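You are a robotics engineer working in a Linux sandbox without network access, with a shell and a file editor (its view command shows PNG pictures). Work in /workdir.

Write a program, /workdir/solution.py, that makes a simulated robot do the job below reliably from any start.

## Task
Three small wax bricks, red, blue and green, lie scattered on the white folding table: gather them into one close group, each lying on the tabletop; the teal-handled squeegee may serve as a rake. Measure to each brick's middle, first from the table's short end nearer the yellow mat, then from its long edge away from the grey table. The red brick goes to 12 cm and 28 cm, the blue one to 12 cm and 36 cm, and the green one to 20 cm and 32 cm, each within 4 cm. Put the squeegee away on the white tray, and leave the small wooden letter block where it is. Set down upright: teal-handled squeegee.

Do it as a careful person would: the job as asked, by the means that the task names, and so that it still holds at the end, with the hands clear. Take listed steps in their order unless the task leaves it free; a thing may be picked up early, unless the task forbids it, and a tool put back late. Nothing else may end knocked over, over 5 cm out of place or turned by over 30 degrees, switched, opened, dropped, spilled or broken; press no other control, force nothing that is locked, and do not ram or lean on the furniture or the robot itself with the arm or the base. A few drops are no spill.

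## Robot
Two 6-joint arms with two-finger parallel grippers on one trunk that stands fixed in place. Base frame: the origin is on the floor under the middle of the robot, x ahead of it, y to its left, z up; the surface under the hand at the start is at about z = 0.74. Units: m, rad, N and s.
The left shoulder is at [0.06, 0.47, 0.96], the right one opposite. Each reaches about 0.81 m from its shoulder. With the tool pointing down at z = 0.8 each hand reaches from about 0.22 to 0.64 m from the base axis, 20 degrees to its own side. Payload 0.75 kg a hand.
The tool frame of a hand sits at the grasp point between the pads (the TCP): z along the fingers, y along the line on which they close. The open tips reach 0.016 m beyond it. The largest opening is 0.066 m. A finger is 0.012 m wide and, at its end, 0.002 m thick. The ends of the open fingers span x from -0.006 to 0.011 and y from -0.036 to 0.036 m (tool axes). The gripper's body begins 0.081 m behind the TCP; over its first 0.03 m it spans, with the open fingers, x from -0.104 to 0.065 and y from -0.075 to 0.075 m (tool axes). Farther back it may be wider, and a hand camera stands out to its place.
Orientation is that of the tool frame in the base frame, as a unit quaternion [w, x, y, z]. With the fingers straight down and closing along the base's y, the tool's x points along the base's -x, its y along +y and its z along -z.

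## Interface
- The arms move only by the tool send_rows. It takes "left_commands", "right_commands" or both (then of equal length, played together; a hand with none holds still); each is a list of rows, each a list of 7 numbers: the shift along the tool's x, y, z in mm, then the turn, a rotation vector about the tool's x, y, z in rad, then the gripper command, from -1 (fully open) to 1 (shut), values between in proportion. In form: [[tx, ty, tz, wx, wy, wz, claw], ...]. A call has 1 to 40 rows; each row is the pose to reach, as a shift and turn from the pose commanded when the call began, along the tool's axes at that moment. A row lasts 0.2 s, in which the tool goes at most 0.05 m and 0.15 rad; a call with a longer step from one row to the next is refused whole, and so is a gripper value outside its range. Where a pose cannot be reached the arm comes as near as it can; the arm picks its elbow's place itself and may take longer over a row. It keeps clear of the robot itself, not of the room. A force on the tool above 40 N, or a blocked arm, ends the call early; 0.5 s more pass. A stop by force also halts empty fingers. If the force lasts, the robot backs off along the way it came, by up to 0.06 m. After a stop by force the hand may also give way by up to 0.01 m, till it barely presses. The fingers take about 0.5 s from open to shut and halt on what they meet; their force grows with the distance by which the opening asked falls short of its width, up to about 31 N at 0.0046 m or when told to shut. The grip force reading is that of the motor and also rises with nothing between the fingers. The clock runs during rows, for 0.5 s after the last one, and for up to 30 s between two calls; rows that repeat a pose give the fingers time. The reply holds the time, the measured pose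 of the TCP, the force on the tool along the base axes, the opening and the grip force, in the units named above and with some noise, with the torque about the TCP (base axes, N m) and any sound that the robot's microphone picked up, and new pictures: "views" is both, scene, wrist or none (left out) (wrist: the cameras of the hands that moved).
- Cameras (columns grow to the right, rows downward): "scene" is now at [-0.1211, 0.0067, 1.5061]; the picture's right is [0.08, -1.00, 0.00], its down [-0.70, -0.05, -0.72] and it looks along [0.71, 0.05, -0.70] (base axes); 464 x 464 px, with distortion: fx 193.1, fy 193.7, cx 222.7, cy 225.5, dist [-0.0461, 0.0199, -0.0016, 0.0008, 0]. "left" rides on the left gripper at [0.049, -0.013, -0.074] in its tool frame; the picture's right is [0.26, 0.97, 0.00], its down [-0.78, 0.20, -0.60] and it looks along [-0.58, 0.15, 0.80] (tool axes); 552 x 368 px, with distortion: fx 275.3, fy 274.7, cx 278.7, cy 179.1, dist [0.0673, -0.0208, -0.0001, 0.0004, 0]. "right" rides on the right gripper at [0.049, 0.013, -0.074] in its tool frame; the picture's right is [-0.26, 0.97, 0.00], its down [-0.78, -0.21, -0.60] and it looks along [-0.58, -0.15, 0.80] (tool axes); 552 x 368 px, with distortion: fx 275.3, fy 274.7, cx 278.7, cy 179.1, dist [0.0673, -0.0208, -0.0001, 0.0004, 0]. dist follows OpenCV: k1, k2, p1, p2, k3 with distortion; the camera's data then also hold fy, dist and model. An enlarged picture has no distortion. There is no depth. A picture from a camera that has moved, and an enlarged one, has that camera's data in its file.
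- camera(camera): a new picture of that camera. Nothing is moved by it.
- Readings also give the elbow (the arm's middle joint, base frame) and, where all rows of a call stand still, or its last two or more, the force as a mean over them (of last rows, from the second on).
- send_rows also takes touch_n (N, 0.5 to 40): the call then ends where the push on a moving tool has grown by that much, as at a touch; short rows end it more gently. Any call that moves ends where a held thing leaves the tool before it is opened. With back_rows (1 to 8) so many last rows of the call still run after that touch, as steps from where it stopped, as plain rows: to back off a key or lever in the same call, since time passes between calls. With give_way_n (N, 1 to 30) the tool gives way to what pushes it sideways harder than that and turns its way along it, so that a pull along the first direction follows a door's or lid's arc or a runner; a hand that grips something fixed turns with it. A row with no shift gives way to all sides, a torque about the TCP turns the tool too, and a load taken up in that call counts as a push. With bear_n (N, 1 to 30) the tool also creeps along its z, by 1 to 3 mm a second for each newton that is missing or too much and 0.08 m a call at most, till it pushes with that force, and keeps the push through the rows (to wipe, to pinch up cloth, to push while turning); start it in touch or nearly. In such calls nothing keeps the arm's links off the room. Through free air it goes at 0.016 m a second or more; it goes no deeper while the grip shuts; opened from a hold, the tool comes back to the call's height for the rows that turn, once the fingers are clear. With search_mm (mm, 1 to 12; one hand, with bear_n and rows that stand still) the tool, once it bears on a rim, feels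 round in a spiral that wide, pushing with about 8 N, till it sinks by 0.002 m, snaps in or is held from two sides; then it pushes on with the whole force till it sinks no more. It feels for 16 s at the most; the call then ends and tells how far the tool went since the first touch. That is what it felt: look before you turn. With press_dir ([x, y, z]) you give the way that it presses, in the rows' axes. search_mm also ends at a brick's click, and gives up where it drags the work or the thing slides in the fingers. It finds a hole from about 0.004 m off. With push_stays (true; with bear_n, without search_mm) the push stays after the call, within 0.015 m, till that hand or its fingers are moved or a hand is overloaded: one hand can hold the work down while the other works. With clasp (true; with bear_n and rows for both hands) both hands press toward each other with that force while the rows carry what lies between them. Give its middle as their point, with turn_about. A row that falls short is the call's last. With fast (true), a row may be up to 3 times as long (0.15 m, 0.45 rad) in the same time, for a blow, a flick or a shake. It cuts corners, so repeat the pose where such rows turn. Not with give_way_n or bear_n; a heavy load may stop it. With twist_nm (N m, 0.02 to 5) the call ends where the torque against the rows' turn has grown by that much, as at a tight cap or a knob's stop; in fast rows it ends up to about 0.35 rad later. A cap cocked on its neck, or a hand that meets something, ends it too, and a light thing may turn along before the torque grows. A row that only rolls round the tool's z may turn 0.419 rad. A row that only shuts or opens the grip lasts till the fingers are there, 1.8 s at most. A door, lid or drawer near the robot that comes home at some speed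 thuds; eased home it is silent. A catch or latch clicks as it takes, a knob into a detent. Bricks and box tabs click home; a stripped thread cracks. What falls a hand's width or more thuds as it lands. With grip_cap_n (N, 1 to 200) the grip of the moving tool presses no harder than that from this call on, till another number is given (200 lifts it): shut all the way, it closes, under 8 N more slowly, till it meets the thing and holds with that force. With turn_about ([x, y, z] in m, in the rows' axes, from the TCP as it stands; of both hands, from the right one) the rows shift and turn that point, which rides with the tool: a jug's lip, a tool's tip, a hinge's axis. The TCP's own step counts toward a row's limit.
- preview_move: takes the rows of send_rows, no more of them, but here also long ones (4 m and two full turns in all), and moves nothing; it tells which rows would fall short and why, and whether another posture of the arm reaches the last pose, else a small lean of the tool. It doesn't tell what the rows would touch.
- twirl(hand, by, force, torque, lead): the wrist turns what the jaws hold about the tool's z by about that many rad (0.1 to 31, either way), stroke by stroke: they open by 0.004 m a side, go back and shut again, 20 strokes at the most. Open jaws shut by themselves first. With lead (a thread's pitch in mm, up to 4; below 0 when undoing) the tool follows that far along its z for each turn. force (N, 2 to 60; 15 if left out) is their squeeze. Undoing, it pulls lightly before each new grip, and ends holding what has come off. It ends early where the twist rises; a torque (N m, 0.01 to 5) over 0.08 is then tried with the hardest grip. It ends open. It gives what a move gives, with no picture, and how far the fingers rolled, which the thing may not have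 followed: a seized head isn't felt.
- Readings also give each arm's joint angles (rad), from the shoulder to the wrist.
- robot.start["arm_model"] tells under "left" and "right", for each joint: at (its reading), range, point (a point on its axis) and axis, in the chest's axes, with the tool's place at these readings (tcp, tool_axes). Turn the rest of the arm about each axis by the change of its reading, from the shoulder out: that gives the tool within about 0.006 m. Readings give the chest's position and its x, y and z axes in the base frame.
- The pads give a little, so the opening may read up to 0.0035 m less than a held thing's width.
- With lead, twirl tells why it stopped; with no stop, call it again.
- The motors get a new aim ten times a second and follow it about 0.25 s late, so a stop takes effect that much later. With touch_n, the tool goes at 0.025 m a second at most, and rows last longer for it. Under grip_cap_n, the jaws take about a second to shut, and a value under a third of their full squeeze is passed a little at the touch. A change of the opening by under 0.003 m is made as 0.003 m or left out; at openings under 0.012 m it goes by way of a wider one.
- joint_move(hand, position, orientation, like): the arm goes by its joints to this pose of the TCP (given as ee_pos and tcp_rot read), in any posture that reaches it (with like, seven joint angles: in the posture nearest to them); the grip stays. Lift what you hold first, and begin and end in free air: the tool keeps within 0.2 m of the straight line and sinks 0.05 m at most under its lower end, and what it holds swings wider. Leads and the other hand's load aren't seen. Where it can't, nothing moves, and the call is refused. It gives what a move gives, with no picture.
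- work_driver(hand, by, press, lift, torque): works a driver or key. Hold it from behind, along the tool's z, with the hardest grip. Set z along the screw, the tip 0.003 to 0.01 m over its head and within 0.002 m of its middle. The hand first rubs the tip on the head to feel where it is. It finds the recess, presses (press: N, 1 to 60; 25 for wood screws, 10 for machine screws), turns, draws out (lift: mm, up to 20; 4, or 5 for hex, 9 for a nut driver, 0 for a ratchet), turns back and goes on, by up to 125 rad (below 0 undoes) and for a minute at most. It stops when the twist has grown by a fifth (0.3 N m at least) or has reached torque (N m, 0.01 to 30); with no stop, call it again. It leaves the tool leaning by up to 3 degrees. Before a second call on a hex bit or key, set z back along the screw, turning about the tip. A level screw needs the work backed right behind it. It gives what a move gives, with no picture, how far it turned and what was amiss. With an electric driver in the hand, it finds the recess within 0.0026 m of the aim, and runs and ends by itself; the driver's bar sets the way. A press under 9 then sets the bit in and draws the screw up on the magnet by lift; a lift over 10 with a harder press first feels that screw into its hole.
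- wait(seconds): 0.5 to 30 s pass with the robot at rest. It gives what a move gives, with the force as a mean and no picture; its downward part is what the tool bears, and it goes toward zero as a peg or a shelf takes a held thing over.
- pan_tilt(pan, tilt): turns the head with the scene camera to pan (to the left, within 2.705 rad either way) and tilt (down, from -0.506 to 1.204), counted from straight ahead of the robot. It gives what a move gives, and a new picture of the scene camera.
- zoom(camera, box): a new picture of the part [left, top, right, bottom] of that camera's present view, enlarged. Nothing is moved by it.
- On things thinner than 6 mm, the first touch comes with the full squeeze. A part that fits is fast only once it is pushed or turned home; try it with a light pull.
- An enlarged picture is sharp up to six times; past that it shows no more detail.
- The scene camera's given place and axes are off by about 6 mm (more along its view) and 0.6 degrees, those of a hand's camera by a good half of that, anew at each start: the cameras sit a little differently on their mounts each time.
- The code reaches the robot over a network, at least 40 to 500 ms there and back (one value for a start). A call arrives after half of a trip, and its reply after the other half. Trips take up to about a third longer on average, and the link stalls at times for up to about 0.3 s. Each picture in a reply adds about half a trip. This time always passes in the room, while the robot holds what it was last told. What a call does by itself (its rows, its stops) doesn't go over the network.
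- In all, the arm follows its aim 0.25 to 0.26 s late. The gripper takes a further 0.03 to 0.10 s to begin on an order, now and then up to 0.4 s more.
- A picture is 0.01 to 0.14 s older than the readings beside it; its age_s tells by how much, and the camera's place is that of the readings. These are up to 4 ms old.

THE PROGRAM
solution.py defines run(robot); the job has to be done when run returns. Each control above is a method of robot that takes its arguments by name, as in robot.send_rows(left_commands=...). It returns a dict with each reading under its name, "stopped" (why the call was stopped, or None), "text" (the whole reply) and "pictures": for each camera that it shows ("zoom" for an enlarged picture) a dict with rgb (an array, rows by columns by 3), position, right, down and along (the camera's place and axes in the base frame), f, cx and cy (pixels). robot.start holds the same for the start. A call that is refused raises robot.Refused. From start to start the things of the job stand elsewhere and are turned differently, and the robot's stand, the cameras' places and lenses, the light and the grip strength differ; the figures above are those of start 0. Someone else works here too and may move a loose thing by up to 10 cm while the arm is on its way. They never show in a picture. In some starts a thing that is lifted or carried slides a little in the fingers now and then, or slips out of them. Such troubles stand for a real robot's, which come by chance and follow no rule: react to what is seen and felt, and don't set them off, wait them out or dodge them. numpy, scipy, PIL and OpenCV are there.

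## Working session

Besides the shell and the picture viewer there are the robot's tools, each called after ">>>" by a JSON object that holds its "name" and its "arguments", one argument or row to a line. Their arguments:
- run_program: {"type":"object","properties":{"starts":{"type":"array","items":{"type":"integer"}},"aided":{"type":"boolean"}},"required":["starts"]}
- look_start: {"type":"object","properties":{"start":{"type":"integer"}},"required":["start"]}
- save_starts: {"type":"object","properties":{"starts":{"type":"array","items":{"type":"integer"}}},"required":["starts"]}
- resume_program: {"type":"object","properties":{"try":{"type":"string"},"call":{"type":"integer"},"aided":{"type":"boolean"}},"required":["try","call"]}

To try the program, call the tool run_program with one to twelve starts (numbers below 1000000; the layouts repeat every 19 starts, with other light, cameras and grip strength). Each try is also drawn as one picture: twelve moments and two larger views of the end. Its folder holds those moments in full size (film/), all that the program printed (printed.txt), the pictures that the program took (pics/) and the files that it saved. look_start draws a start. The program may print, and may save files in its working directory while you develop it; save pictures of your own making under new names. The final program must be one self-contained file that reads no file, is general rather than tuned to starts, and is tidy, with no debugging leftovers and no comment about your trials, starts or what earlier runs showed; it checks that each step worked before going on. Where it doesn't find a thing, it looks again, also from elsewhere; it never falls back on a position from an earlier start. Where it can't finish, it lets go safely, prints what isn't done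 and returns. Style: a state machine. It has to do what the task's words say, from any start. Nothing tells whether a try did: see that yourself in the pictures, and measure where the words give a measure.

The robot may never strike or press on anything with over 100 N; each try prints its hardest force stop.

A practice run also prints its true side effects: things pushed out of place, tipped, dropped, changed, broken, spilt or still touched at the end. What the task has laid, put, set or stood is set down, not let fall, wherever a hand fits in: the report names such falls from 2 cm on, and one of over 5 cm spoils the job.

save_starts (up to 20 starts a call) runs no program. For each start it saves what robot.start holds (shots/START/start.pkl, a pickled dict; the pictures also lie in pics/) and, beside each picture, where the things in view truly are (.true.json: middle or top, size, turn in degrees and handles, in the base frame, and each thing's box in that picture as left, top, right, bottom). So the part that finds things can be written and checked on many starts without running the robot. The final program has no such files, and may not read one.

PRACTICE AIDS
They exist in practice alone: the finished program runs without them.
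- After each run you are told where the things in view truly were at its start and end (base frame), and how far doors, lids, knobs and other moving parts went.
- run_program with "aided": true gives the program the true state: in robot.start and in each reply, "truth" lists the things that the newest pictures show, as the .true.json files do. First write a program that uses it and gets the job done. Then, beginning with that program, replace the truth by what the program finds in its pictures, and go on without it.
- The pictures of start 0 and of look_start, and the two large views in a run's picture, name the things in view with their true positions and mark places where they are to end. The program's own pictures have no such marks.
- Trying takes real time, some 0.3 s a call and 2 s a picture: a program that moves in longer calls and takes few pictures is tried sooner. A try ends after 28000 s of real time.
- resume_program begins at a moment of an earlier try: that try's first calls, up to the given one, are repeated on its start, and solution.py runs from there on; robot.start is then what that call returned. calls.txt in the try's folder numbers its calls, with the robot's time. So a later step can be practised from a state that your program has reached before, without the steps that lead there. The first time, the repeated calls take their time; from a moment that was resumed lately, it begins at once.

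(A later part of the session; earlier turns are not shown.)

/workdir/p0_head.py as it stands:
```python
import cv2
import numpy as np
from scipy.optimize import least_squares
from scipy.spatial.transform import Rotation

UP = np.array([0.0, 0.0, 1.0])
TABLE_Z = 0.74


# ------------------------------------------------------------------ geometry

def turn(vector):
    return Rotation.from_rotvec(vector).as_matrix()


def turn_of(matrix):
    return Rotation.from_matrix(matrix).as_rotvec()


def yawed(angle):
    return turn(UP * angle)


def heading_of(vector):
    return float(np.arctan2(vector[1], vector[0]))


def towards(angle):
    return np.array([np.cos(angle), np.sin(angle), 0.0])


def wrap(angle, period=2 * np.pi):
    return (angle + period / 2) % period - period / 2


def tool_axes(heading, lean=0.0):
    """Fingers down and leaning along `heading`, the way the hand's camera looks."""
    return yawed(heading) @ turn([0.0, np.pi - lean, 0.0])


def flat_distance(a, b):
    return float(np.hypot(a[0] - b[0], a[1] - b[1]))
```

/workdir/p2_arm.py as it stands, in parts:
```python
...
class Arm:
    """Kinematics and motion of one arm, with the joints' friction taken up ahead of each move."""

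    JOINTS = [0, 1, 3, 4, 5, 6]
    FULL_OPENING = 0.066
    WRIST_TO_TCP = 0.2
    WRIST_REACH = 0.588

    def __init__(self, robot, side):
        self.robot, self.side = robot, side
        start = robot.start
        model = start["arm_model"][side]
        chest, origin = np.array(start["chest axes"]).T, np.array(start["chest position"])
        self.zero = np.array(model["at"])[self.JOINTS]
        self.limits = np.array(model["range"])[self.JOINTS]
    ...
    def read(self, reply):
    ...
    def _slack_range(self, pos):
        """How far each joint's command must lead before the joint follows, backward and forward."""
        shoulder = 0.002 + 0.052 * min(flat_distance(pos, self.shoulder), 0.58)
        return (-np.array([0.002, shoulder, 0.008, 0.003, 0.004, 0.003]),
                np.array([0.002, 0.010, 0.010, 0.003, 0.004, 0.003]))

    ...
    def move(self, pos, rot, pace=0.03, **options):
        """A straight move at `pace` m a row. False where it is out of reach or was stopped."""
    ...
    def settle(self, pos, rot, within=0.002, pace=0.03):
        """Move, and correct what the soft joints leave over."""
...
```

```bash
cd /workdir; cut -c1-110 runs/005_start7/printed.txt | head -30; grep -c . runs/005_start7/printed.txt; ls
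```

```text
hover    st=0.389 True None err [ 0.1 -1.3  0.9] [-0.6 -0.4 -0.2] F [1.3 0.1 7.1] 1.944
again    st=0.389 True None err [-1.3  1.4 -1.6] [0.3 0.6 0.1] F [-13.3  -4.5  -1. ] 1.944
mid      st=0.377 True None err [ 1.3 -0.9  0.8] [-0.  -0.2  0. ] F [2.2 0.8 6.9] 1.993
again    st=0.377 True None err [ 0.1  0.3 -0.4] [-0.  -0.2  0. ] F [0.1 0.  6.2] 1.997
down     st=0.368 True None err [ 0.  -0.6  1.9] [-0.1 -0.1  0. ] F [2.3 2.3 6.2] 2.033
again    st=0.368 True None err [-0.2  0.6 -1. ] [ 0.2  0.1 -0.2] F [1.9 0.3 6.4] 2.037
up       st=0.358 True None err [-0.9 -0.3 -2.1] [-0.2  0.4  0. ] F [14.5  5.4 -4.5] 2.073
hover    st=0.528 True None err [0.1 0.3 0.7] [ 0.2 -0.1  0.4] F [-20.   -9.3  -3.6] 1.225
again    st=0.528 True None err [ 1.4 -0.8  0.4] [-0.2 -0.3 -0.2] F [-19.6 -10.4  -4.2] 1.222
mid      st=0.513 True None err [-0.8  0.8 -0. ] [-0.   0.2 -0.1] F [-3.2 -1.9  3.6] 1.316
again    st=0.513 True None err [-0.9 -0.6 -1.2] [-0.4  0.2  0. ] F [-6.1 -3.5  1.4] 1.316
down     st=0.507 True None err [0.8 0.9 3. ] [0.2 0.  0. ] F [3.  1.9 5.8] 1.351
again    st=0.507 True None err [-0.1 -0.1 -0.9] [ 0.2 -0.1  0. ] F [4.4 1.6 6.5] 1.365
up       st=0.494 True None err [ 0.9 -0.3 -3.9] [-0.2  0.3  0.1] F [19.7  9.3 -4.4] 1.426
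hover    st=0.585 True None err [0.1 0.4 4.4] [ 0.1 -0.5 -0.5] F [-29.  -13.8  -5.8] 0.724
again    st=0.585 True None err [-0.7  0.4 -0.5] [0.2 0.2 0.4] F [6.8 4.6 6.4] 0.73
mid      st=0.574 True None err [ 0.  -1.2 -0.2] [-0.5 -0.1 -0. ] F [6.2 1.7 5.3] 0.846
again    st=0.574 True None err [-0.8  0.5 -1.8] [-0.1  0.2 -0. ] F [-22.8 -10.7  -1.6] 0.852
down     st=0.568 True None err [0.  0.4 2.2] [ 0.2 -0.1 -0. ] F [5.3 3.3 6.4] 0.911
again    st=0.568 True None err [ 0.3 -0.2 -0.7] [ 0.1 -0.  -0. ] F [-6.1 -2.8  2.7] 0.911
up       st=0.555 True None err [-1.7 -0.5 -4. ] [-0.2  0.4 -0. ] F [25.3 12.4 -1.3] 1.035
hover    st=0.522 True None err [0.9 0.7 2.4] [0.1 0.  0.4] F [24.2 12.  -1.6] 1.25
again    st=0.522 True None err [ 0.4 -0.2  0.4] [-0.3 -0.3 -0.4] F [23.7 10.9 -1.4] 1.26
mid      st=0.540 True None err [-0.3  0.7  2.8] [0.2 0.1 0.1] F [-23.7 -10.1  -1.9] 1.138
again    st=0.540 True None err [ 0.3 -0.2 -1.7] [0.1 0.  0.1] F [4.5 1.7 5.7] 1.14
down     st=0.553 True None err [ 0.2  0.1 -0.4] [-0.2  0.1  0.2] F [-24.7 -12.4   0.4] 1.037
again    st=0.553 True None err [ 0.  -0.1 -1.9] [-0.   0.  -0.3] F [22.8 11.  -2.4] 1.042
up       st=0.537 True None err [-1.9 -0.2  0.5] [ 0.2  0.2 -0.2] F [23.  11.4 -4.2] 1.166
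hover    st=0.528 True None err [ 0.1 -0.  -1.9] [-0.3  0.2  0.2] F [23.7 11.4 -3. ] 1.216
again    st=0.528 True None err [ 0.5 -0.1 -1. ] [ 0.1 -0.2 -0.1] F [24.1 11.6 -2.9] 1.223
63
camerr.py
col.py
explore_tail.py
jm.py
jm2.py
kin.py
mk.py
mont.py
my
p0_head.py
p2_arm.py
pics
reach.py
runs
shots
solution.py
start0
t_move.py
tab.py
```

```bash
cd /workdir; sed -i 's/0.002 + 0.052 \* min/0.002 + 0.048 * min/; s/WRIST_REACH = 0.588/WRIST_REACH = 0.58/' p2_arm.py
cat > t_data.py <<'E'

import pickle
def run(robot):
    A={s:Arm(robot,s) for s in('left','right')}
    D={}
    for s,a in A.items():
        a.move(np.array([a.pos[0],a.pos[1],1.02]),a.rot)
        a.move(np.array([0.34,a.shoulder[1],1.02]),tool_axes(0))
    r=robot.pan_tilt(pan=0.0,tilt=0.9); p=D['full']=r['pictures']['scene']
    P=np.array([[x,y,0.74] for x in(0.18,0.9) for y in(-0.55,0.5)])
    q=(P-p['position'])@np.c_[p['right'],p['down'],p['along']]; u=q[:,:2]/q[:,2:]*p['f']+[p['cx'],p['cy']]
    box=[int(v) for v in np.clip(np.r_[u.min(0),u.max(0)],0,463)]
    D['wide']=robot.zoom(camera='scene',box=box)['pictures']['zoom']
    T=[t for t in robot.start['truth'] if 'table' in t['name']][0]['top']
    P=np.array([[x,y,0.74] for x in(max(0.19,T[0]-0.94),0.85) for y in(T[1]-0.40,T[1]+0.40)])
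    q=(P-p['position'])@np.c_[p['right'],p['down'],p['along']]; u=q[:,:2]/q[:,2:]*p['f']+[p['cx'],p['cy']]
    box=[int(v) for v in np.clip(np.r_[u.min(0),u.max(0)],0,463)]
    D['zoom']=robot.zoom(camera='scene',box=box)['pictures']['zoom']
    a=A['right']
    for k,(pos,lean) in enumerate([([0.36,T[1]-0.08,0.93],0.0),([0.30,T[1]-0.08,0.86],0.0)]):
        print(a.settle(np.array(pos),tool_axes(np.pi,lean)),a.pos,a.joints)
        D[f'end{k}']=robot.camera(camera='right')['pictures']['right']
    D['table']=T
    pickle.dump(D,open('data.pkl','wb'))
E
cat p0_head.py p2_arm.py t_data.py > solution.py
```

```text
(no output)
```

>>> {"name": "run_program", "arguments": {
  "starts": [19,20,21,23,26,27,28,32,33,36],
  "aided": true
}}

```text
start 19: the program ran to its end; ended at 23 s after 13 calls; force stops 0; side effects: none; picture: runs/006_start19/film.png
truly, at the start (base frame, m): encaustic wax cake middle [0.565, 0.02, 0.749], turned -35.0 degrees; white folding table top [1.09, -0.05, 0.74], turned 180.0 degrees; encaustic wax cake middle [0.505, -0.299, 0.749], turned -147.0 degrees; encaustic wax cake middle [0.626, 0.146, 0.749], turned 74.0 degrees; teal-handled squeegee middle [0.387, -0.364, 0.775], turned -168.0 degrees; gesso tray middle [0.385, 0.244, 0.749], turned -24.0 degrees; wood type letter A middle [0.673, -0.23, 0.751], turned 180.0 degrees; paint jar lid middle [0.569, 0.388, 0.9], turned 114.0 degrees; paint jar middle [0.569, 0.388, 0.865], turned 114.0 degrees; paint jar lid middle [0.57, 0.388, 0.817], turned 105.0 degrees; paint jar middle [0.57, 0.388, 0.782], turned 105.0 degrees; paint jar middle [0.477, 0.455, 0.865], turned 114.0 degrees; paint jar lid middle [0.478, 0.455, 0.817], turned 105.0 degrees; paint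 jar middle [0.478, 0.455, 0.782], turned 105.0 degrees
truly, at the end (base frame, m): encaustic wax cake middle [0.565, 0.02, 0.749], turned -35.0 degrees; white folding table top [1.09, -0.05, 0.74], turned 180.0 degrees; encaustic wax cake middle [0.505, -0.299, 0.749], turned -147.0 degrees; encaustic wax cake middle [0.626, 0.146, 0.749], turned 74.0 degrees; teal-handled squeegee middle [0.387, -0.364, 0.775], turned -168.0 degrees; gesso tray middle [0.385, 0.244, 0.749], turned -24.0 degrees; paint jar lid middle [0.477, 0.455, 0.9], turned 114.0 degrees; paint jar middle [0.477, 0.455, 0.865], turned 114.0 degrees; paint jar lid middle [0.478, 0.455, 0.817], turned 105.0 degrees; paint jar lid middle [0.569, 0.388, 0.9], turned 114.0 degrees; paint jar middle [0.478, 0.455, 0.782], turned 105.0 degrees; paint jar lid middle [0.42, 0.65, 0.809], turned 160.0 degrees; paint jar lid middle [0.602, 0.502, 0.9], turned 114.0 degrees; paint jar middle [0.569, 0.388, 0.865], turned 114.0 degrees; paint jar middle [0.602, 0.502, 0.865], turned 114.0 degrees; paint jar middle [0.42, 0.65, 0.778], turned 160.0 degrees
True [ 0.359  -0.1296  0.9299] [ 0.848  0.38   1.485  0.003  1.279 -2.295]
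True [ 0.2998 -0.1295  0.8607] [ 0.956  0.365  1.765  0.     1.014 -2.18 ]

start 20: the program ran to its end; ended at 26 s after 15 calls; force stops 0; side effects: none; picture: runs/006_start20/film.png
truly, at the start (base frame, m): encaustic wax cake middle [0.589, 0.079, 0.749], turned 56.0 degrees; white folding table top [1.04, 0.05, 0.74], turned 180.0 degrees; encaustic wax cake middle [0.602, -0.242, 0.749], turned -164.0 degrees; encaustic wax cake middle [0.588, 0.256, 0.749], turned -50.0 degrees; teal-handled squeegee middle [0.515, -0.156, 0.775], turned 11.0 degrees; gesso tray middle [0.436, 0.255, 0.749], turned 75.0 degrees; paint jar lid middle [0.519, 0.488, 0.9], turned 114.0 degrees; paint jar middle [0.519, 0.488, 0.865], turned 114.0 degrees; paint jar lid middle [0.52, 0.488, 0.817], turned 105.0 degrees; paint jar lid middle [0.427, 0.555, 0.9], turned 114.0 degrees; paint jar middle [0.52, 0.488, 0.782], turned 105.0 degrees; paint jar middle [0.427, 0.555, 0.865], turned 114.0 degrees; wood type letter A middle [0.722, -0.13, 0.751], turned 180.0 degrees; paint jar lid middle [0.428, 0.555, 0.817], turned 105.0 degrees; paint jar middle [0.428, 0.555, 0.782], turned 105.0 degrees
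truly, at the end (base frame, m): encaustic wax cake middle [0.589, 0.079, 0.749], turned 56.0 degrees; white folding table top [1.04, 0.05, 0.74], turned 180.0 degrees; encaustic wax cake middle [0.602, -0.242, 0.749], turned -164.0 degrees; encaustic wax cake middle [0.588, 0.256, 0.749], turned -50.0 degrees; teal-handled squeegee middle [0.515, -0.156, 0.775], turned 11.0 degrees; gesso tray middle [0.436, 0.255, 0.749], turned 75.0 degrees; paint jar lid middle [0.427, 0.555, 0.9], turned 114.0 degrees; paint jar middle [0.427, 0.555, 0.865], turned 114.0 degrees; paint jar lid middle [0.519, 0.488, 0.9], turned 114.0 degrees; paint jar lid middle [0.428, 0.555, 0.817], turned 105.0 degrees; paint jar middle [0.519, 0.488, 0.865], turned 114.0 degrees; paint jar lid middle [0.52, 0.488, 0.817], turned 105.0 degrees; paint jar middle [0.428, 0.555, 0.782], turned 105.0 degrees; paint jar lid middle [0.552, 0.602, 0.9], turned 114.0 degrees; paint jar middle [0.552, 0.602, 0.865], turned 114.0 degrees; paint jar middle [0.52, 0.488, 0.782], turned 105.0 degrees
True [ 0.3604 -0.0297  0.9324] [ 0.974  0.674  0.983 -0.003  1.482 -2.166]
True [ 0.3001 -0.0305  0.8586] [ 1.072  0.623  1.326 -0.003  1.199 -2.065]

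start 21: the program ran to its end; ended at 21 s after 13 calls; force stops 0; side effects: none; picture: runs/006_start21/film.png
truly, at the start (base frame, m): encaustic wax cake middle [0.637, -0.149, 0.749], turned -169.0 degrees; white folding table top [1.19, -0.1, 0.74], turned 180.0 degrees; encaustic wax cake middle [0.675, -0.321, 0.749], turned -102.0 degrees; encaustic wax cake middle [0.586, 0.079, 0.749], turned -62.0 degrees; teal-handled squeegee middle [0.496, -0.374, 0.775], turned 138.0 degrees; gesso tray middle [0.348, 0.151, 0.749], turned 173.0 degrees; wood type letter A middle [0.68, -0.241, 0.751], turned 180.0 degrees; paint jar lid middle [0.577, 0.405, 0.9], turned 114.0 degrees; paint jar lid middle [0.669, 0.338, 0.9], turned 114.0 degrees; paint jar middle [0.577, 0.405, 0.865], turned 114.0 degrees
truly, at the end (base frame, m): encaustic wax cake middle [0.637, -0.149, 0.749], turned -169.0 degrees; white folding table top [1.19, -0.1, 0.74], turned 180.0 degrees; encaustic wax cake middle [0.675, -0.321, 0.749], turned -102.0 degrees; encaustic wax cake middle [0.586, 0.079, 0.749], turned -62.0 degrees; teal-handled squeegee middle [0.496, -0.374, 0.775], turned 138.0 degrees; gesso tray middle [0.348, 0.151, 0.749], turned 173.0 degrees; paint jar lid middle [0.577, 0.405, 0.9], turned 114.0 degrees; paint jar middle [0.577, 0.405, 0.865], turned 114.0 degrees; paint jar lid middle [0.52, 0.6, 0.809], turned 160.0 degrees; paint jar lid middle [0.578, 0.405, 0.817], turned 105.0 degrees; paint jar middle [0.52, 0.6, 0.778], turned 160.0 degrees; paint jar middle [0.578, 0.405, 0.782], turned 105.0 degrees; paint jar lid middle [0.669, 0.338, 0.9], turned 114.0 degrees; flat paint brush middle [0.32, 0.74, 0.745], turned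 -177.0 degrees; paint jar lid middle [0.702, 0.452, 0.9], turned 114.0 degrees; paint jar middle [0.669, 0.338, 0.865], turned 114.0 degrees
True [ 0.3603 -0.1799  0.9296] [ 0.768  0.267  1.66   0.     1.216 -2.384]
True [ 0.3007 -0.1795  0.8592] [ 8.800e-01  2.580e-01  1.941e+00 -2.000e-03  9.420e-01 -2.258e+00]

start 23: the program ran to its end; ended at 22 s after 13 calls; force stops 0; side effects: none; picture: runs/006_start23/film.png
truly, at the start (base frame, m): encaustic wax cake middle [0.595, -0.059, 0.749], turned 73.0 degrees; white folding table top [1.19, 0.1, 0.74], turned 180.0 degrees; encaustic wax cake middle [0.53, -0.153, 0.749], turned 166.0 degrees; encaustic wax cake middle [0.68, 0.16, 0.749], turned -69.0 degrees; teal-handled squeegee middle [0.393, -0.217, 0.775], turned 84.0 degrees; gesso tray middle [0.419, 0.294, 0.749], turned -144.0 degrees
truly, at the end (base frame, m): encaustic wax cake middle [0.595, -0.059, 0.749], turned 73.0 degrees; white folding table top [1.19, 0.1, 0.74], turned 180.0 degrees; encaustic wax cake middle [0.53, -0.153, 0.749], turned 166.0 degrees; encaustic wax cake middle [0.68, 0.16, 0.749], turned -69.0 degrees; teal-handled squeegee middle [0.393, -0.217, 0.775], turned 84.0 degrees; gesso tray middle [0.419, 0.294, 0.749], turned -144.0 degrees; paint jar lid middle [0.577, 0.605, 0.9], turned 114.0 degrees; paint jar middle [0.577, 0.605, 0.865], turned 114.0 degrees; paint jar lid middle [0.578, 0.605, 0.817], turned 105.0 degrees; paint jar lid middle [0.669, 0.538, 0.9], turned 114.0 degrees; paint jar middle [0.578, 0.605, 0.782], turned 105.0 degrees; paint jar middle [0.669, 0.538, 0.865], turned 114.0 degrees; paint jar lid middle [0.67, 0.538, 0.817], turned 105.0 degrees; paint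 jar middle [0.67, 0.538, 0.782], turned 105.0 degrees; paint jar lid middle [0.702, 0.652, 0.9], turned 114.0 degrees; paint jar lid middle [0.52, 0.8, 0.809], turned 160.0 degrees
False [ 0.3388 -0.4704  1.0183] [-0.014 -0.251  1.981  0.017  1.415 -0.017]
True [0.3007 0.021  0.861 ] [ 1.115e+00  7.850e-01  1.018e+00 -2.000e-03  1.335e+00 -2.030e+00]

start 26: the program ran to its end; ended at 24 s after 14 calls; force stops 0; side effects: none; picture: runs/006_start26/film.png
truly, at the start (base frame, m): encaustic wax cake middle [0.691, -0.217, 0.749], turned 31.0 degrees; white folding table top [1.14, -0.15, 0.74], turned 180.0 degrees; encaustic wax cake middle [0.513, -0.461, 0.749], turned -74.0 degrees; encaustic wax cake middle [0.486, -0.052, 0.749], turned -125.0 degrees; teal-handled squeegee middle [0.297, -0.359, 0.775], turned -24.0 degrees; gesso tray middle [0.362, 0.144, 0.749], turned -6.0 degrees; wood type letter A middle [0.63, -0.309, 0.751], turned 180.0 degrees; paint jar lid middle [0.527, 0.355, 0.9], turned 114.0 degrees; paint jar middle [0.527, 0.355, 0.865], turned 114.0 degrees
truly, at the end (base frame, m): encaustic wax cake middle [0.691, -0.217, 0.749], turned 31.0 degrees; white folding table top [1.14, -0.15, 0.74], turned 180.0 degrees; encaustic wax cake middle [0.513, -0.461, 0.749], turned -74.0 degrees; encaustic wax cake middle [0.486, -0.052, 0.749], turned -125.0 degrees; teal-handled squeegee middle [0.297, -0.359, 0.775], turned -24.0 degrees; gesso tray middle [0.362, 0.144, 0.749], turned -6.0 degrees; paint jar lid middle [0.527, 0.355, 0.9], turned 114.0 degrees; paint jar lid middle [0.47, 0.55, 0.809], turned 160.0 degrees; paint jar middle [0.527, 0.355, 0.865], turned 114.0 degrees; paint jar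 middle [0.47, 0.55, 0.778], turned 160.0 degrees; paint jar lid middle [0.528, 0.355, 0.817], turned 105.0 degrees; paint jar middle [0.528, 0.355, 0.782], turned 105.0 degrees; paint jar lid middle [0.652, 0.402, 0.9], turned 114.0 degrees; flat paint brush middle [0.27, 0.69, 0.745], turned -177.0 degrees; paint jar lid middle [0.619, 0.288, 0.9], turned 114.0 degrees; paint jar middle [0.652, 0.402, 0.865], turned 114.0 degrees
True [ 0.3594 -0.2289  0.93  ] [ 6.770e-01  1.660e-01  1.805e+00  2.000e-03  1.173e+00 -2.464e+00]
True [ 0.3007 -0.2293  0.8611] [ 0.787  0.155  2.086 -0.003  0.899 -2.351]

start 27: the program ran to its end; ended at 22 s after 14 calls; force stops 0; side effects: none; picture: runs/006_start27/film.png
truly, at the start (base frame, m): encaustic wax cake middle [0.683, -0.183, 0.749], turned -133.0 degrees; white folding table top [1.09, -0.1, 0.74], turned -180.0 degrees; encaustic wax cake middle [0.55, -0.209, 0.749], turned 176.0 degrees; encaustic wax cake middle [0.632, 0.116, 0.749], turned -100.0 degrees; teal-handled squeegee middle [0.399, -0.279, 0.775], turned -75.0 degrees; gesso tray middle [0.4, 0.068, 0.749], turned 3.0 degrees; paint jar lid middle [0.569, 0.338, 0.9], turned 114.0 degrees; paint jar middle [0.569, 0.338, 0.865], turned 114.0 degrees; paint jar lid middle [0.57, 0.338, 0.817], turned 105.0 degrees; paint jar lid middle [0.477, 0.405, 0.9], turned 114.0 degrees; paint jar middle [0.57, 0.338, 0.782], turned 105.0 degrees; paint jar middle [0.477, 0.405, 0.865], turned 114.0 degrees; paint jar lid middle [0.478, 0.405, 0.817], turned 105.0 degrees; wood type letter A middle [0.707, -0.28, 0.751], turned -180.0 degrees; paint jar middle [0.478, 0.405, 0.782], turned 105.0 degrees; paint jar lid middle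 [0.602, 0.452, 0.9], turned 114.0 degrees
truly, at the end (base frame, m): encaustic wax cake middle [0.683, -0.183, 0.749], turned -133.0 degrees; white folding table top [1.09, -0.1, 0.74], turned -180.0 degrees; encaustic wax cake middle [0.55, -0.209, 0.749], turned 176.0 degrees; encaustic wax cake middle [0.632, 0.116, 0.749], turned -100.0 degrees; teal-handled squeegee middle [0.399, -0.279, 0.775], turned -75.0 degrees; gesso tray middle [0.4, 0.068, 0.749], turned 3.0 degrees; paint jar lid middle [0.477, 0.405, 0.9], turned 114.0 degrees; paint jar middle [0.477, 0.405, 0.865], turned 114.0 degrees; paint jar lid middle [0.478, 0.405, 0.817], turned 105.0 degrees; paint jar lid middle [0.42, 0.6, 0.809], turned 160.0 degrees; paint jar middle [0.478, 0.405, 0.782], turned 105.0 degrees; paint jar middle [0.42, 0.6, 0.778], turned 160.0 degrees; paint jar lid middle [0.602, 0.452, 0.9], turned 114.0 degrees; paint jar lid middle [0.569, 0.338, 0.9], turned 114.0 degrees; paint jar middle [0.602, 0.452, 0.865], turned 114.0 degrees; paint jar middle [0.569, 0.338, 0.865], turned 114.0 degrees
True [ 0.3601 -0.1806  0.929 ] [ 0.768  0.264  1.665  0.     1.21  -2.365]
True [ 0.2998 -0.181   0.8609] [ 0.881  0.253  1.943 -0.007  0.949 -2.26 ]

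start 28: the program ran to its end; ended at 28 s after 16 calls; force stops 0; side effects: none; picture: runs/006_start28/film.png
truly, at the start (base frame, m): encaustic wax cake middle [0.637, -0.081, 0.749], turned 95.0 degrees; white folding table top [1.24, -0.051, 0.74], turned 180.0 degrees; encaustic wax cake middle [0.461, -0.326, 0.749], turned -159.0 degrees; encaustic wax cake middle [0.659, 0.107, 0.749], turned -64.0 degrees; teal-handled squeegee middle [0.447, -0.214, 0.775], turned 174.0 degrees; gesso tray middle [0.396, 0.161, 0.749], turned 20.0 degrees; wood type letter A middle [0.73, -0.277, 0.751], turned 180.0 degrees
truly, at the end (base frame, m): encaustic wax cake middle [0.637, -0.081, 0.749], turned 95.0 degrees; white folding table top [1.24, -0.051, 0.74], turned 180.0 degrees; encaustic wax cake middle [0.461, -0.326, 0.749], turned -159.0 degrees; encaustic wax cake middle [0.659, 0.107, 0.749], turned -64.0 degrees; teal-handled squeegee middle [0.447, -0.214, 0.775], turned 174.0 degrees; gesso tray middle [0.396, 0.161, 0.749], turned 20.0 degrees; paint jar lid middle [0.627, 0.455, 0.9], turned 114.0 degrees; paint jar middle [0.627, 0.455, 0.865], turned 114.0 degrees; paint jar lid middle [0.628, 0.455, 0.817], turned 105.0 degrees; paint jar lid middle [0.57, 0.65, 0.809], turned 160.0 degrees; paint jar middle [0.628, 0.455, 0.782], turned 105.0 degrees; paint jar middle [0.57, 0.65, 0.778], turned 160.0 degrees; paint jar lid middle [0.719, 0.388, 0.9], turned 114.0 degrees; flat paint brush middle [0.37, 0.79, 0.745], turned -177.0 degrees; paint jar middle [0.719, 0.388, 0.865], turned 114.0 degrees; paint jar lid middle [0.752, 0.502, 0.9], turned 114.0 degrees
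True [ 0.3589 -0.131   0.9299] [ 0.848  0.379  1.487  0.     1.283 -2.299]
True [ 0.2999 -0.1317  0.8606] [ 0.955  0.358  1.775 -0.003  1.009 -2.182]

start 32: the program ran to its end; ended at 24 s after 13 calls; force stops 0; side effects: none; picture: runs/006_start32/film.png
truly, at the start (base frame, m): encaustic wax cake middle [0.652, -0.122, 0.749], turned 153.0 degrees; white folding table top [1.09, -0.1, 0.74], turned 180.0 degrees; encaustic wax cake middle [0.628, -0.394, 0.749], turned -43.0 degrees; encaustic wax cake middle [0.577, 0.12, 0.749], turned 134.0 degrees; teal-handled squeegee middle [0.288, -0.405, 0.775], turned 74.0 degrees; gesso tray middle [0.337, 0.106, 0.749], turned -120.0 degrees; wood type letter A middle [0.722, -0.28, 0.751], turned 180.0 degrees; paint jar lid middle [0.569, 0.338, 0.9], turned 114.0 degrees; paint jar lid middle [0.477, 0.405, 0.9], turned 114.0 degrees
truly, at the end (base frame, m): encaustic wax cake middle [0.652, -0.122, 0.749], turned 153.0 degrees; white folding table top [1.09, -0.1, 0.74], turned 180.0 degrees; encaustic wax cake middle [0.628, -0.394, 0.749], turned -43.0 degrees; encaustic wax cake middle [0.577, 0.12, 0.749], turned 134.0 degrees; teal-handled squeegee middle [0.288, -0.405, 0.775], turned 74.0 degrees; gesso tray middle [0.337, 0.106, 0.749], turned -120.0 degrees; paint jar lid middle [0.477, 0.405, 0.9], turned 114.0 degrees; paint jar middle [0.477, 0.405, 0.865], turned 114.0 degrees; paint jar lid middle [0.478, 0.405, 0.817], turned 105.0 degrees; paint jar lid middle [0.42, 0.6, 0.809], turned 160.0 degrees; paint jar middle [0.478, 0.405, 0.782], turned 105.0 degrees; paint jar middle [0.42, 0.6, 0.778], turned 160.0 degrees; paint jar lid middle [0.602, 0.452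, 0.9], turned 114.0 degrees; paint jar lid middle [0.569, 0.338, 0.9], turned 114.0 degrees; paint jar middle [0.602, 0.452, 0.865], turned 114.0 degrees; paint jar middle [0.569, 0.338, 0.865], turned 114.0 degrees
True [ 0.3603 -0.1793  0.929 ] [ 0.77   0.271  1.656  0.     1.218 -2.377]
True [ 0.2994 -0.1812  0.8591] [ 8.780e-01  2.550e-01  1.944e+00  2.000e-03  9.440e-01 -2.265e+00]

start 33: the program ran to its end; ended at 22 s after 14 calls; force stops 0; side effects: none; picture: runs/006_start33/film.png
truly, at the start (base frame, m): encaustic wax cake middle [0.52, -0.155, 0.749], turned 143.0 degrees; white folding table top [1.19, 0.0, 0.74], turned 180.0 degrees; encaustic wax cake middle [0.61, -0.168, 0.749], turned 163.0 degrees; encaustic wax cake middle [0.581, 0.047, 0.749], turned -3.0 degrees; teal-handled squeegee middle [0.484, -0.246, 0.775], turned -168.0 degrees; gesso tray middle [0.393, 0.228, 0.749], turned -180.0 degrees; wood type letter A middle [0.68, -0.217, 0.751], turned 180.0 degrees; paint jar lid middle [0.669, 0.438, 0.9], turned 114.0 degrees; paint jar lid middle [0.577, 0.505, 0.9], turned 114.0 degrees; paint jar middle [0.669, 0.438, 0.865], turned 114.0 degrees; paint jar middle [0.577, 0.505, 0.865], turned 114.0 degrees; paint jar lid middle [0.67, 0.438, 0.817], turned 105.0 degrees; paint jar lid middle [0.578, 0.505, 0.817], turned 105.0 degrees; paint jar middle [0.67, 0.438, 0.782], turned 105.0 degrees; paint jar middle [0.578, 0.505, 0.782], turned 105.0 degrees
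truly, at the end (base frame, m): encaustic wax cake middle [0.52, -0.155, 0.749], turned 143.0 degrees; white folding table top [1.19, 0.0, 0.74], turned 180.0 degrees; encaustic wax cake middle [0.61, -0.168, 0.749], turned 163.0 degrees; encaustic wax cake middle [0.581, 0.047, 0.749], turned -3.0 degrees; teal-handled squeegee middle [0.484, -0.246, 0.775], turned -168.0 degrees; gesso tray middle [0.393, 0.228, 0.749], turned -180.0 degrees; paint jar lid middle [0.577, 0.505, 0.9], turned 114.0 degrees; paint jar middle [0.577, 0.505, 0.865], turned 114.0 degrees; paint jar lid middle [0.578, 0.505, 0.817], turned 105.0 degrees; paint jar middle [0.578, 0.505, 0.782], turned 105.0 degrees; paint jar lid middle [0.669, 0.438, 0.9], turned 114.0 degrees; paint jar lid middle [0.52, 0.7, 0.809], turned 160.0 degrees; paint jar middle [0.669, 0.438, 0.865], turned 114.0 degrees; paint jar middle [0.52, 0.7, 0.778], turned 160.0 degrees; paint jar lid middle [0.67, 0.438, 0.817], turned 105.0 degrees; paint jar lid middle [0.702, 0.552, 0.9], turned 114.0 degrees
True [ 0.3609 -0.0805  0.9317] [ 9.150e-01  5.110e-01  1.264e+00 -2.000e-03  1.368e+00 -2.232e+00]
True [ 0.3    -0.0797  0.8593] [ 1.019e+00  4.820e-01  1.573e+00 -2.000e-03  1.084e+00 -2.115e+00]

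start 36: the program ran to its end; ended at 21 s after 14 calls; force stops 0; side effects: none; picture: runs/006_start36/film.png
truly, at the start (base frame, m): encaustic wax cake middle [0.607, -0.07, 0.749], turned 149.0 degrees; white folding table top [1.09, -0.05, 0.74], turned 180.0 degrees; encaustic wax cake middle [0.579, -0.255, 0.749], turned 170.0 degrees; encaustic wax cake middle [0.443, -0.021, 0.749], turned -105.0 degrees; teal-handled squeegee middle [0.361, -0.321, 0.775], turned 130.0 degrees; gesso tray middle [0.406, 0.19, 0.749], turned -88.0 degrees; wood type letter A middle [0.653, -0.23, 0.751], turned 180.0 degrees; paint jar lid middle [0.569, 0.388, 0.9], turned 114.0 degrees; paint jar middle [0.569, 0.388, 0.865], turned 114.0 degrees; paint jar lid middle [0.477, 0.455, 0.9], turned 114.0 degrees; paint jar middle [0.477, 0.455, 0.865], turned 114.0 degrees; paint jar lid middle [0.57, 0.388, 0.817], turned 105.0 degrees; paint jar lid middle [0.478, 0.455, 0.817], turned 105.0 degrees; paint jar middle [0.57, 0.388, 0.782], turned 105.0 degrees
truly, at the end (base frame, m): encaustic wax cake middle [0.607, -0.07, 0.749], turned 149.0 degrees; white folding table top [1.09, -0.05, 0.74], turned 180.0 degrees; encaustic wax cake middle [0.579, -0.255, 0.749], turned 170.0 degrees; encaustic wax cake middle [0.443, -0.021, 0.749], turned -105.0 degrees; teal-handled squeegee middle [0.361, -0.321, 0.775], turned 130.0 degrees; gesso tray middle [0.406, 0.19, 0.749], turned -88.0 degrees; paint jar lid middle [0.477, 0.455, 0.9], turned 114.0 degrees; paint jar middle [0.477, 0.455, 0.865], turned 114.0 degrees; paint jar lid middle [0.478, 0.455, 0.817], turned 105.0 degrees; paint jar lid middle [0.569, 0.388, 0.9], turned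 114.0 degrees; paint jar middle [0.478, 0.455, 0.782], turned 105.0 degrees; paint jar lid middle [0.42, 0.65, 0.809], turned 160.0 degrees; paint jar middle [0.569, 0.388, 0.865], turned 114.0 degrees; paint jar lid middle [0.602, 0.502, 0.9], turned 114.0 degrees; paint jar middle [0.602, 0.502, 0.865], turned 114.0 degrees; paint jar middle [0.42, 0.65, 0.778], turned 160.0 degrees
True [ 0.361  -0.1302  0.9313] [ 8.450e-01  3.750e-01  1.487e+00  2.000e-03  1.274e+00 -2.295e+00]
True [ 0.3009 -0.1312  0.8608] [ 0.953  0.361  1.77  -0.003  1.012 -2.192]
```

```bash
cd /workdir
python3 - <<'E'
import pickle,cv2,numpy as np
rows=[]
for s in (19,20,26,28):
    D=pickle.load(open(f'runs/006_start{s}/data.pkl','rb'))
    z=D['zoom']['rgb']; z=cv2.resize(z,(368*z.shape[1]//z.shape[0],368))
    rows.append(np.hstack([z,D['end0']['rgb'],D['end1']['rgb']]))
cv2.imwrite('my/a.png',np.vstack(rows)[:,:,::-1])
E
```

```text
(no output)
```

View /workdir/my/a.png

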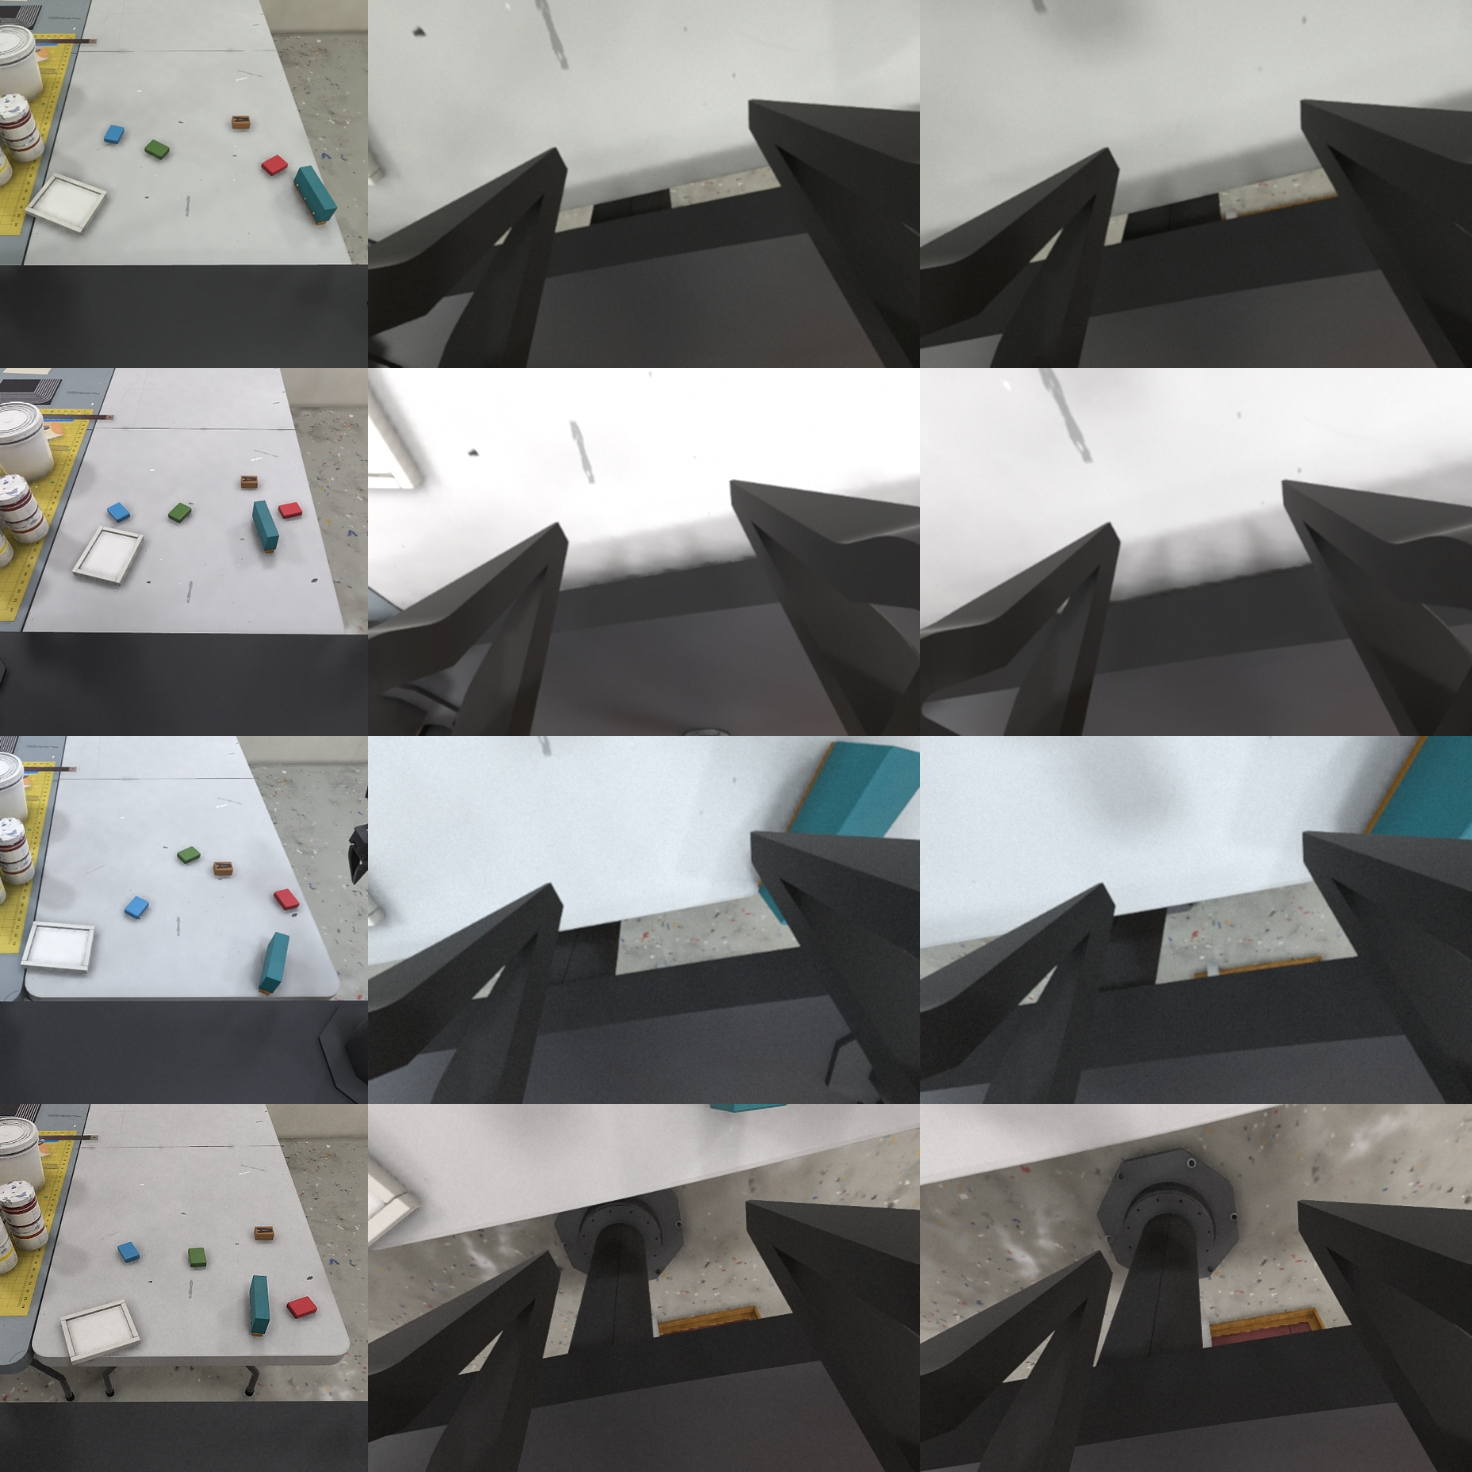

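```bash
cd /workdir; cat > p1_view.py <<'E'


# -------------------------------------------------------------------- vision

class View:
    """A picture with its camera; `mend` is a correction (shift, turn in its own axes) of the camera's pose."""

    def __init__(self, picture, mend=None):
        self.given_pos = np.array(picture["position"], float)
        self.given_rot = Rotation.from_matrix(np.column_stack([picture["right"], picture["down"], picture["along"]])).as_matrix()
        self.correct(np.zeros(6) if mend is None else mend)
        self.focal = np.array([picture["f"], picture.get("fy", picture["f"])], float)
        self.centre = np.array([picture["cx"], picture["cy"]], float)
        self.dist = np.array(picture.get("dist", np.zeros(5)), float)
        rgb = cv2.GaussianBlur(picture["rgb"].astype(np.float32), (0, 0), 0.6)
        self.size = np.array(rgb.shape[1::-1])
        some = rgb[::4, ::4].reshape(-1, 3)
        pale = some[np.ptp(some, axis=1) < 0.25 * some.max(axis=1) + 1]
        light = pale.mean(axis=1)
        self.rgb = rgb / np.median(pale[light >= np.percentile(light, 75)], axis=0).astype(np.float32)
        self.hue, self.saturation, self.value = cv2.split(cv2.cvtColor(self.rgb, cv2.COLOR_RGB2HSV))
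        self.grey = self.rgb.mean(axis=2)

    def correct(self, mend):
        self.pos = self.given_pos + mend[:3]
        self.rot = self.given_rot @ turn(mend[3:])

    def project(self, points):
        local = (np.asarray(points) - self.pos) @ self.rot
        flat = local[..., :2] / np.maximum(local[..., 2:], 1e-3)
        square = np.minimum((flat ** 2).sum(axis=-1, keepdims=True), 3.0)
        return flat * (1 + self.dist[0] * square + self.dist[1] * square ** 2) * self.focal + self.centre

    def straighten(self, pixels):
        """Pixels as they would lie without distortion, counted from the picture's centre."""
        flat = seen = (np.asarray(pixels, float) - self.centre) / self.focal
        for _ in range(5):
            square = (flat ** 2).sum(axis=-1, keepdims=True)
            flat = seen / (1 + self.dist[0] * square + self.dist[1] * square ** 2)
        return flat * self.focal

    def on_plane(self, pixels, height):
        flat = self.straighten(pixels) / self.focal
        rays = np.concatenate([flat, np.ones_like(flat[..., :1])], axis=-1) @ self.rot.T
        return self.pos + rays * (height - self.pos[2]) / np.minimum(rays[..., 2:], -1e-3)

    def sample(self, layer, points):
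        """The layer's values at a grid of points in the room; nan outside the picture."""
        pixels = self.project(points).astype(np.float32)
        return cv2.remap(layer.astype(np.float32), pixels[..., 0], pixels[..., 1], cv2.INTER_LINEAR,
                         borderMode=cv2.BORDER_CONSTANT, borderValue=np.nan)

    def coloured(self, hues):
        return ((self.hue - hues[0]) % 360 < (hues[1] - hues[0]) % 360) & (self.saturation > 0.28) & (self.value > 0.14)

    def box_round(self, points):
        pixels = self.project(points)
        return [int(v) for v in np.clip(np.r_[pixels.min(axis=0), pixels.max(axis=0)], 0, np.tile(self.size - 1, 2))]


class Table:
    """The white table. Places on it count from its near short end and from its right long edge."""

    LENGTH, WIDTH = 1.82, 0.74

    def __init__(self, x, y, yaw):
        self.corner, self.rot = np.array([x, y, TABLE_Z]), yawed(yaw)

    def point(self, along, across, height=0.0):
        return self.corner + np.stack(np.broadcast_arrays(along, across, height), axis=-1) @ self.rot.T

    def measure(self, points):
        return (np.asarray(points) - self.corner) @ self.rot
E
cat > dev.py <<'E'
import json,pickle,glob,os,sys
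src=''.join(open(f).read() for f in sorted(glob.glob('/workdir/p[0-9]*.py')))
exec(compile(src,'all.py','exec'))
np.set_printoptions(precision=1,suppress=True,linewidth=200)
def truth(s):
    s%=19; things=[]
    for c in ['scene','left','right']:
        for t in json.load(open(f'/workdir/shots/{s}/pics/000_{c}.true.json'))['things']:
            t=dict(t); t.pop('box',None)
            if t not in things: things.append(t)
    T={}
    wax=[t for t in things if 'wax' in t['name']]
    for n,t in zip(('green','red','blue'),wax): T[n]=t
    for t in things:
        for k,n in(('squee','squeegee'),('tray','tray'),('letter','block'),('folding','table')):
            if k in t['name']: T[n]=t
    return T
def true_table(s):
    t=truth(s)['table']['top']; return Table(t[0]-0.91,t[1]-0.37,0)
DS=[19,20,21,23,26,27,28,32,33,36]
def data(s): return pickle.load(open(f'/workdir/runs/006_start{s}/data.pkl','rb'))
E
python3 - <<'E'
exec(open('dev.py').read())
ims=[]
for s in DS[:8]:
    v=View(data(s)['wide']); t=true_table(s)
    a,c=np.meshgrid(np.arange(2.0,-0.1,-0.003),np.arange(0.82,-0.08,-0.004),indexing='ij')
    im=np.nan_to_num(v.sample(v.grey,t.point(a,c)))
    im=np.clip((im-0.5)*400,0,255).astype(np.uint8); im=cv2.cvtColor(im,cv2.COLOR_GRAY2BGR)
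    for al in(0,0.91,1.82): 
        r=int((2-al)/0.003); im[r,:15]=(0,0,255); im[r,-15:]=(0,0,255)
    for ac in(0,0.74): im[::6,int((0.82-ac)/0.004)]=(0,0,255)
    ims.append(im)
cv2.imwrite('my/a.png',np.hstack(ims))
E
```

```text
(no output)
```

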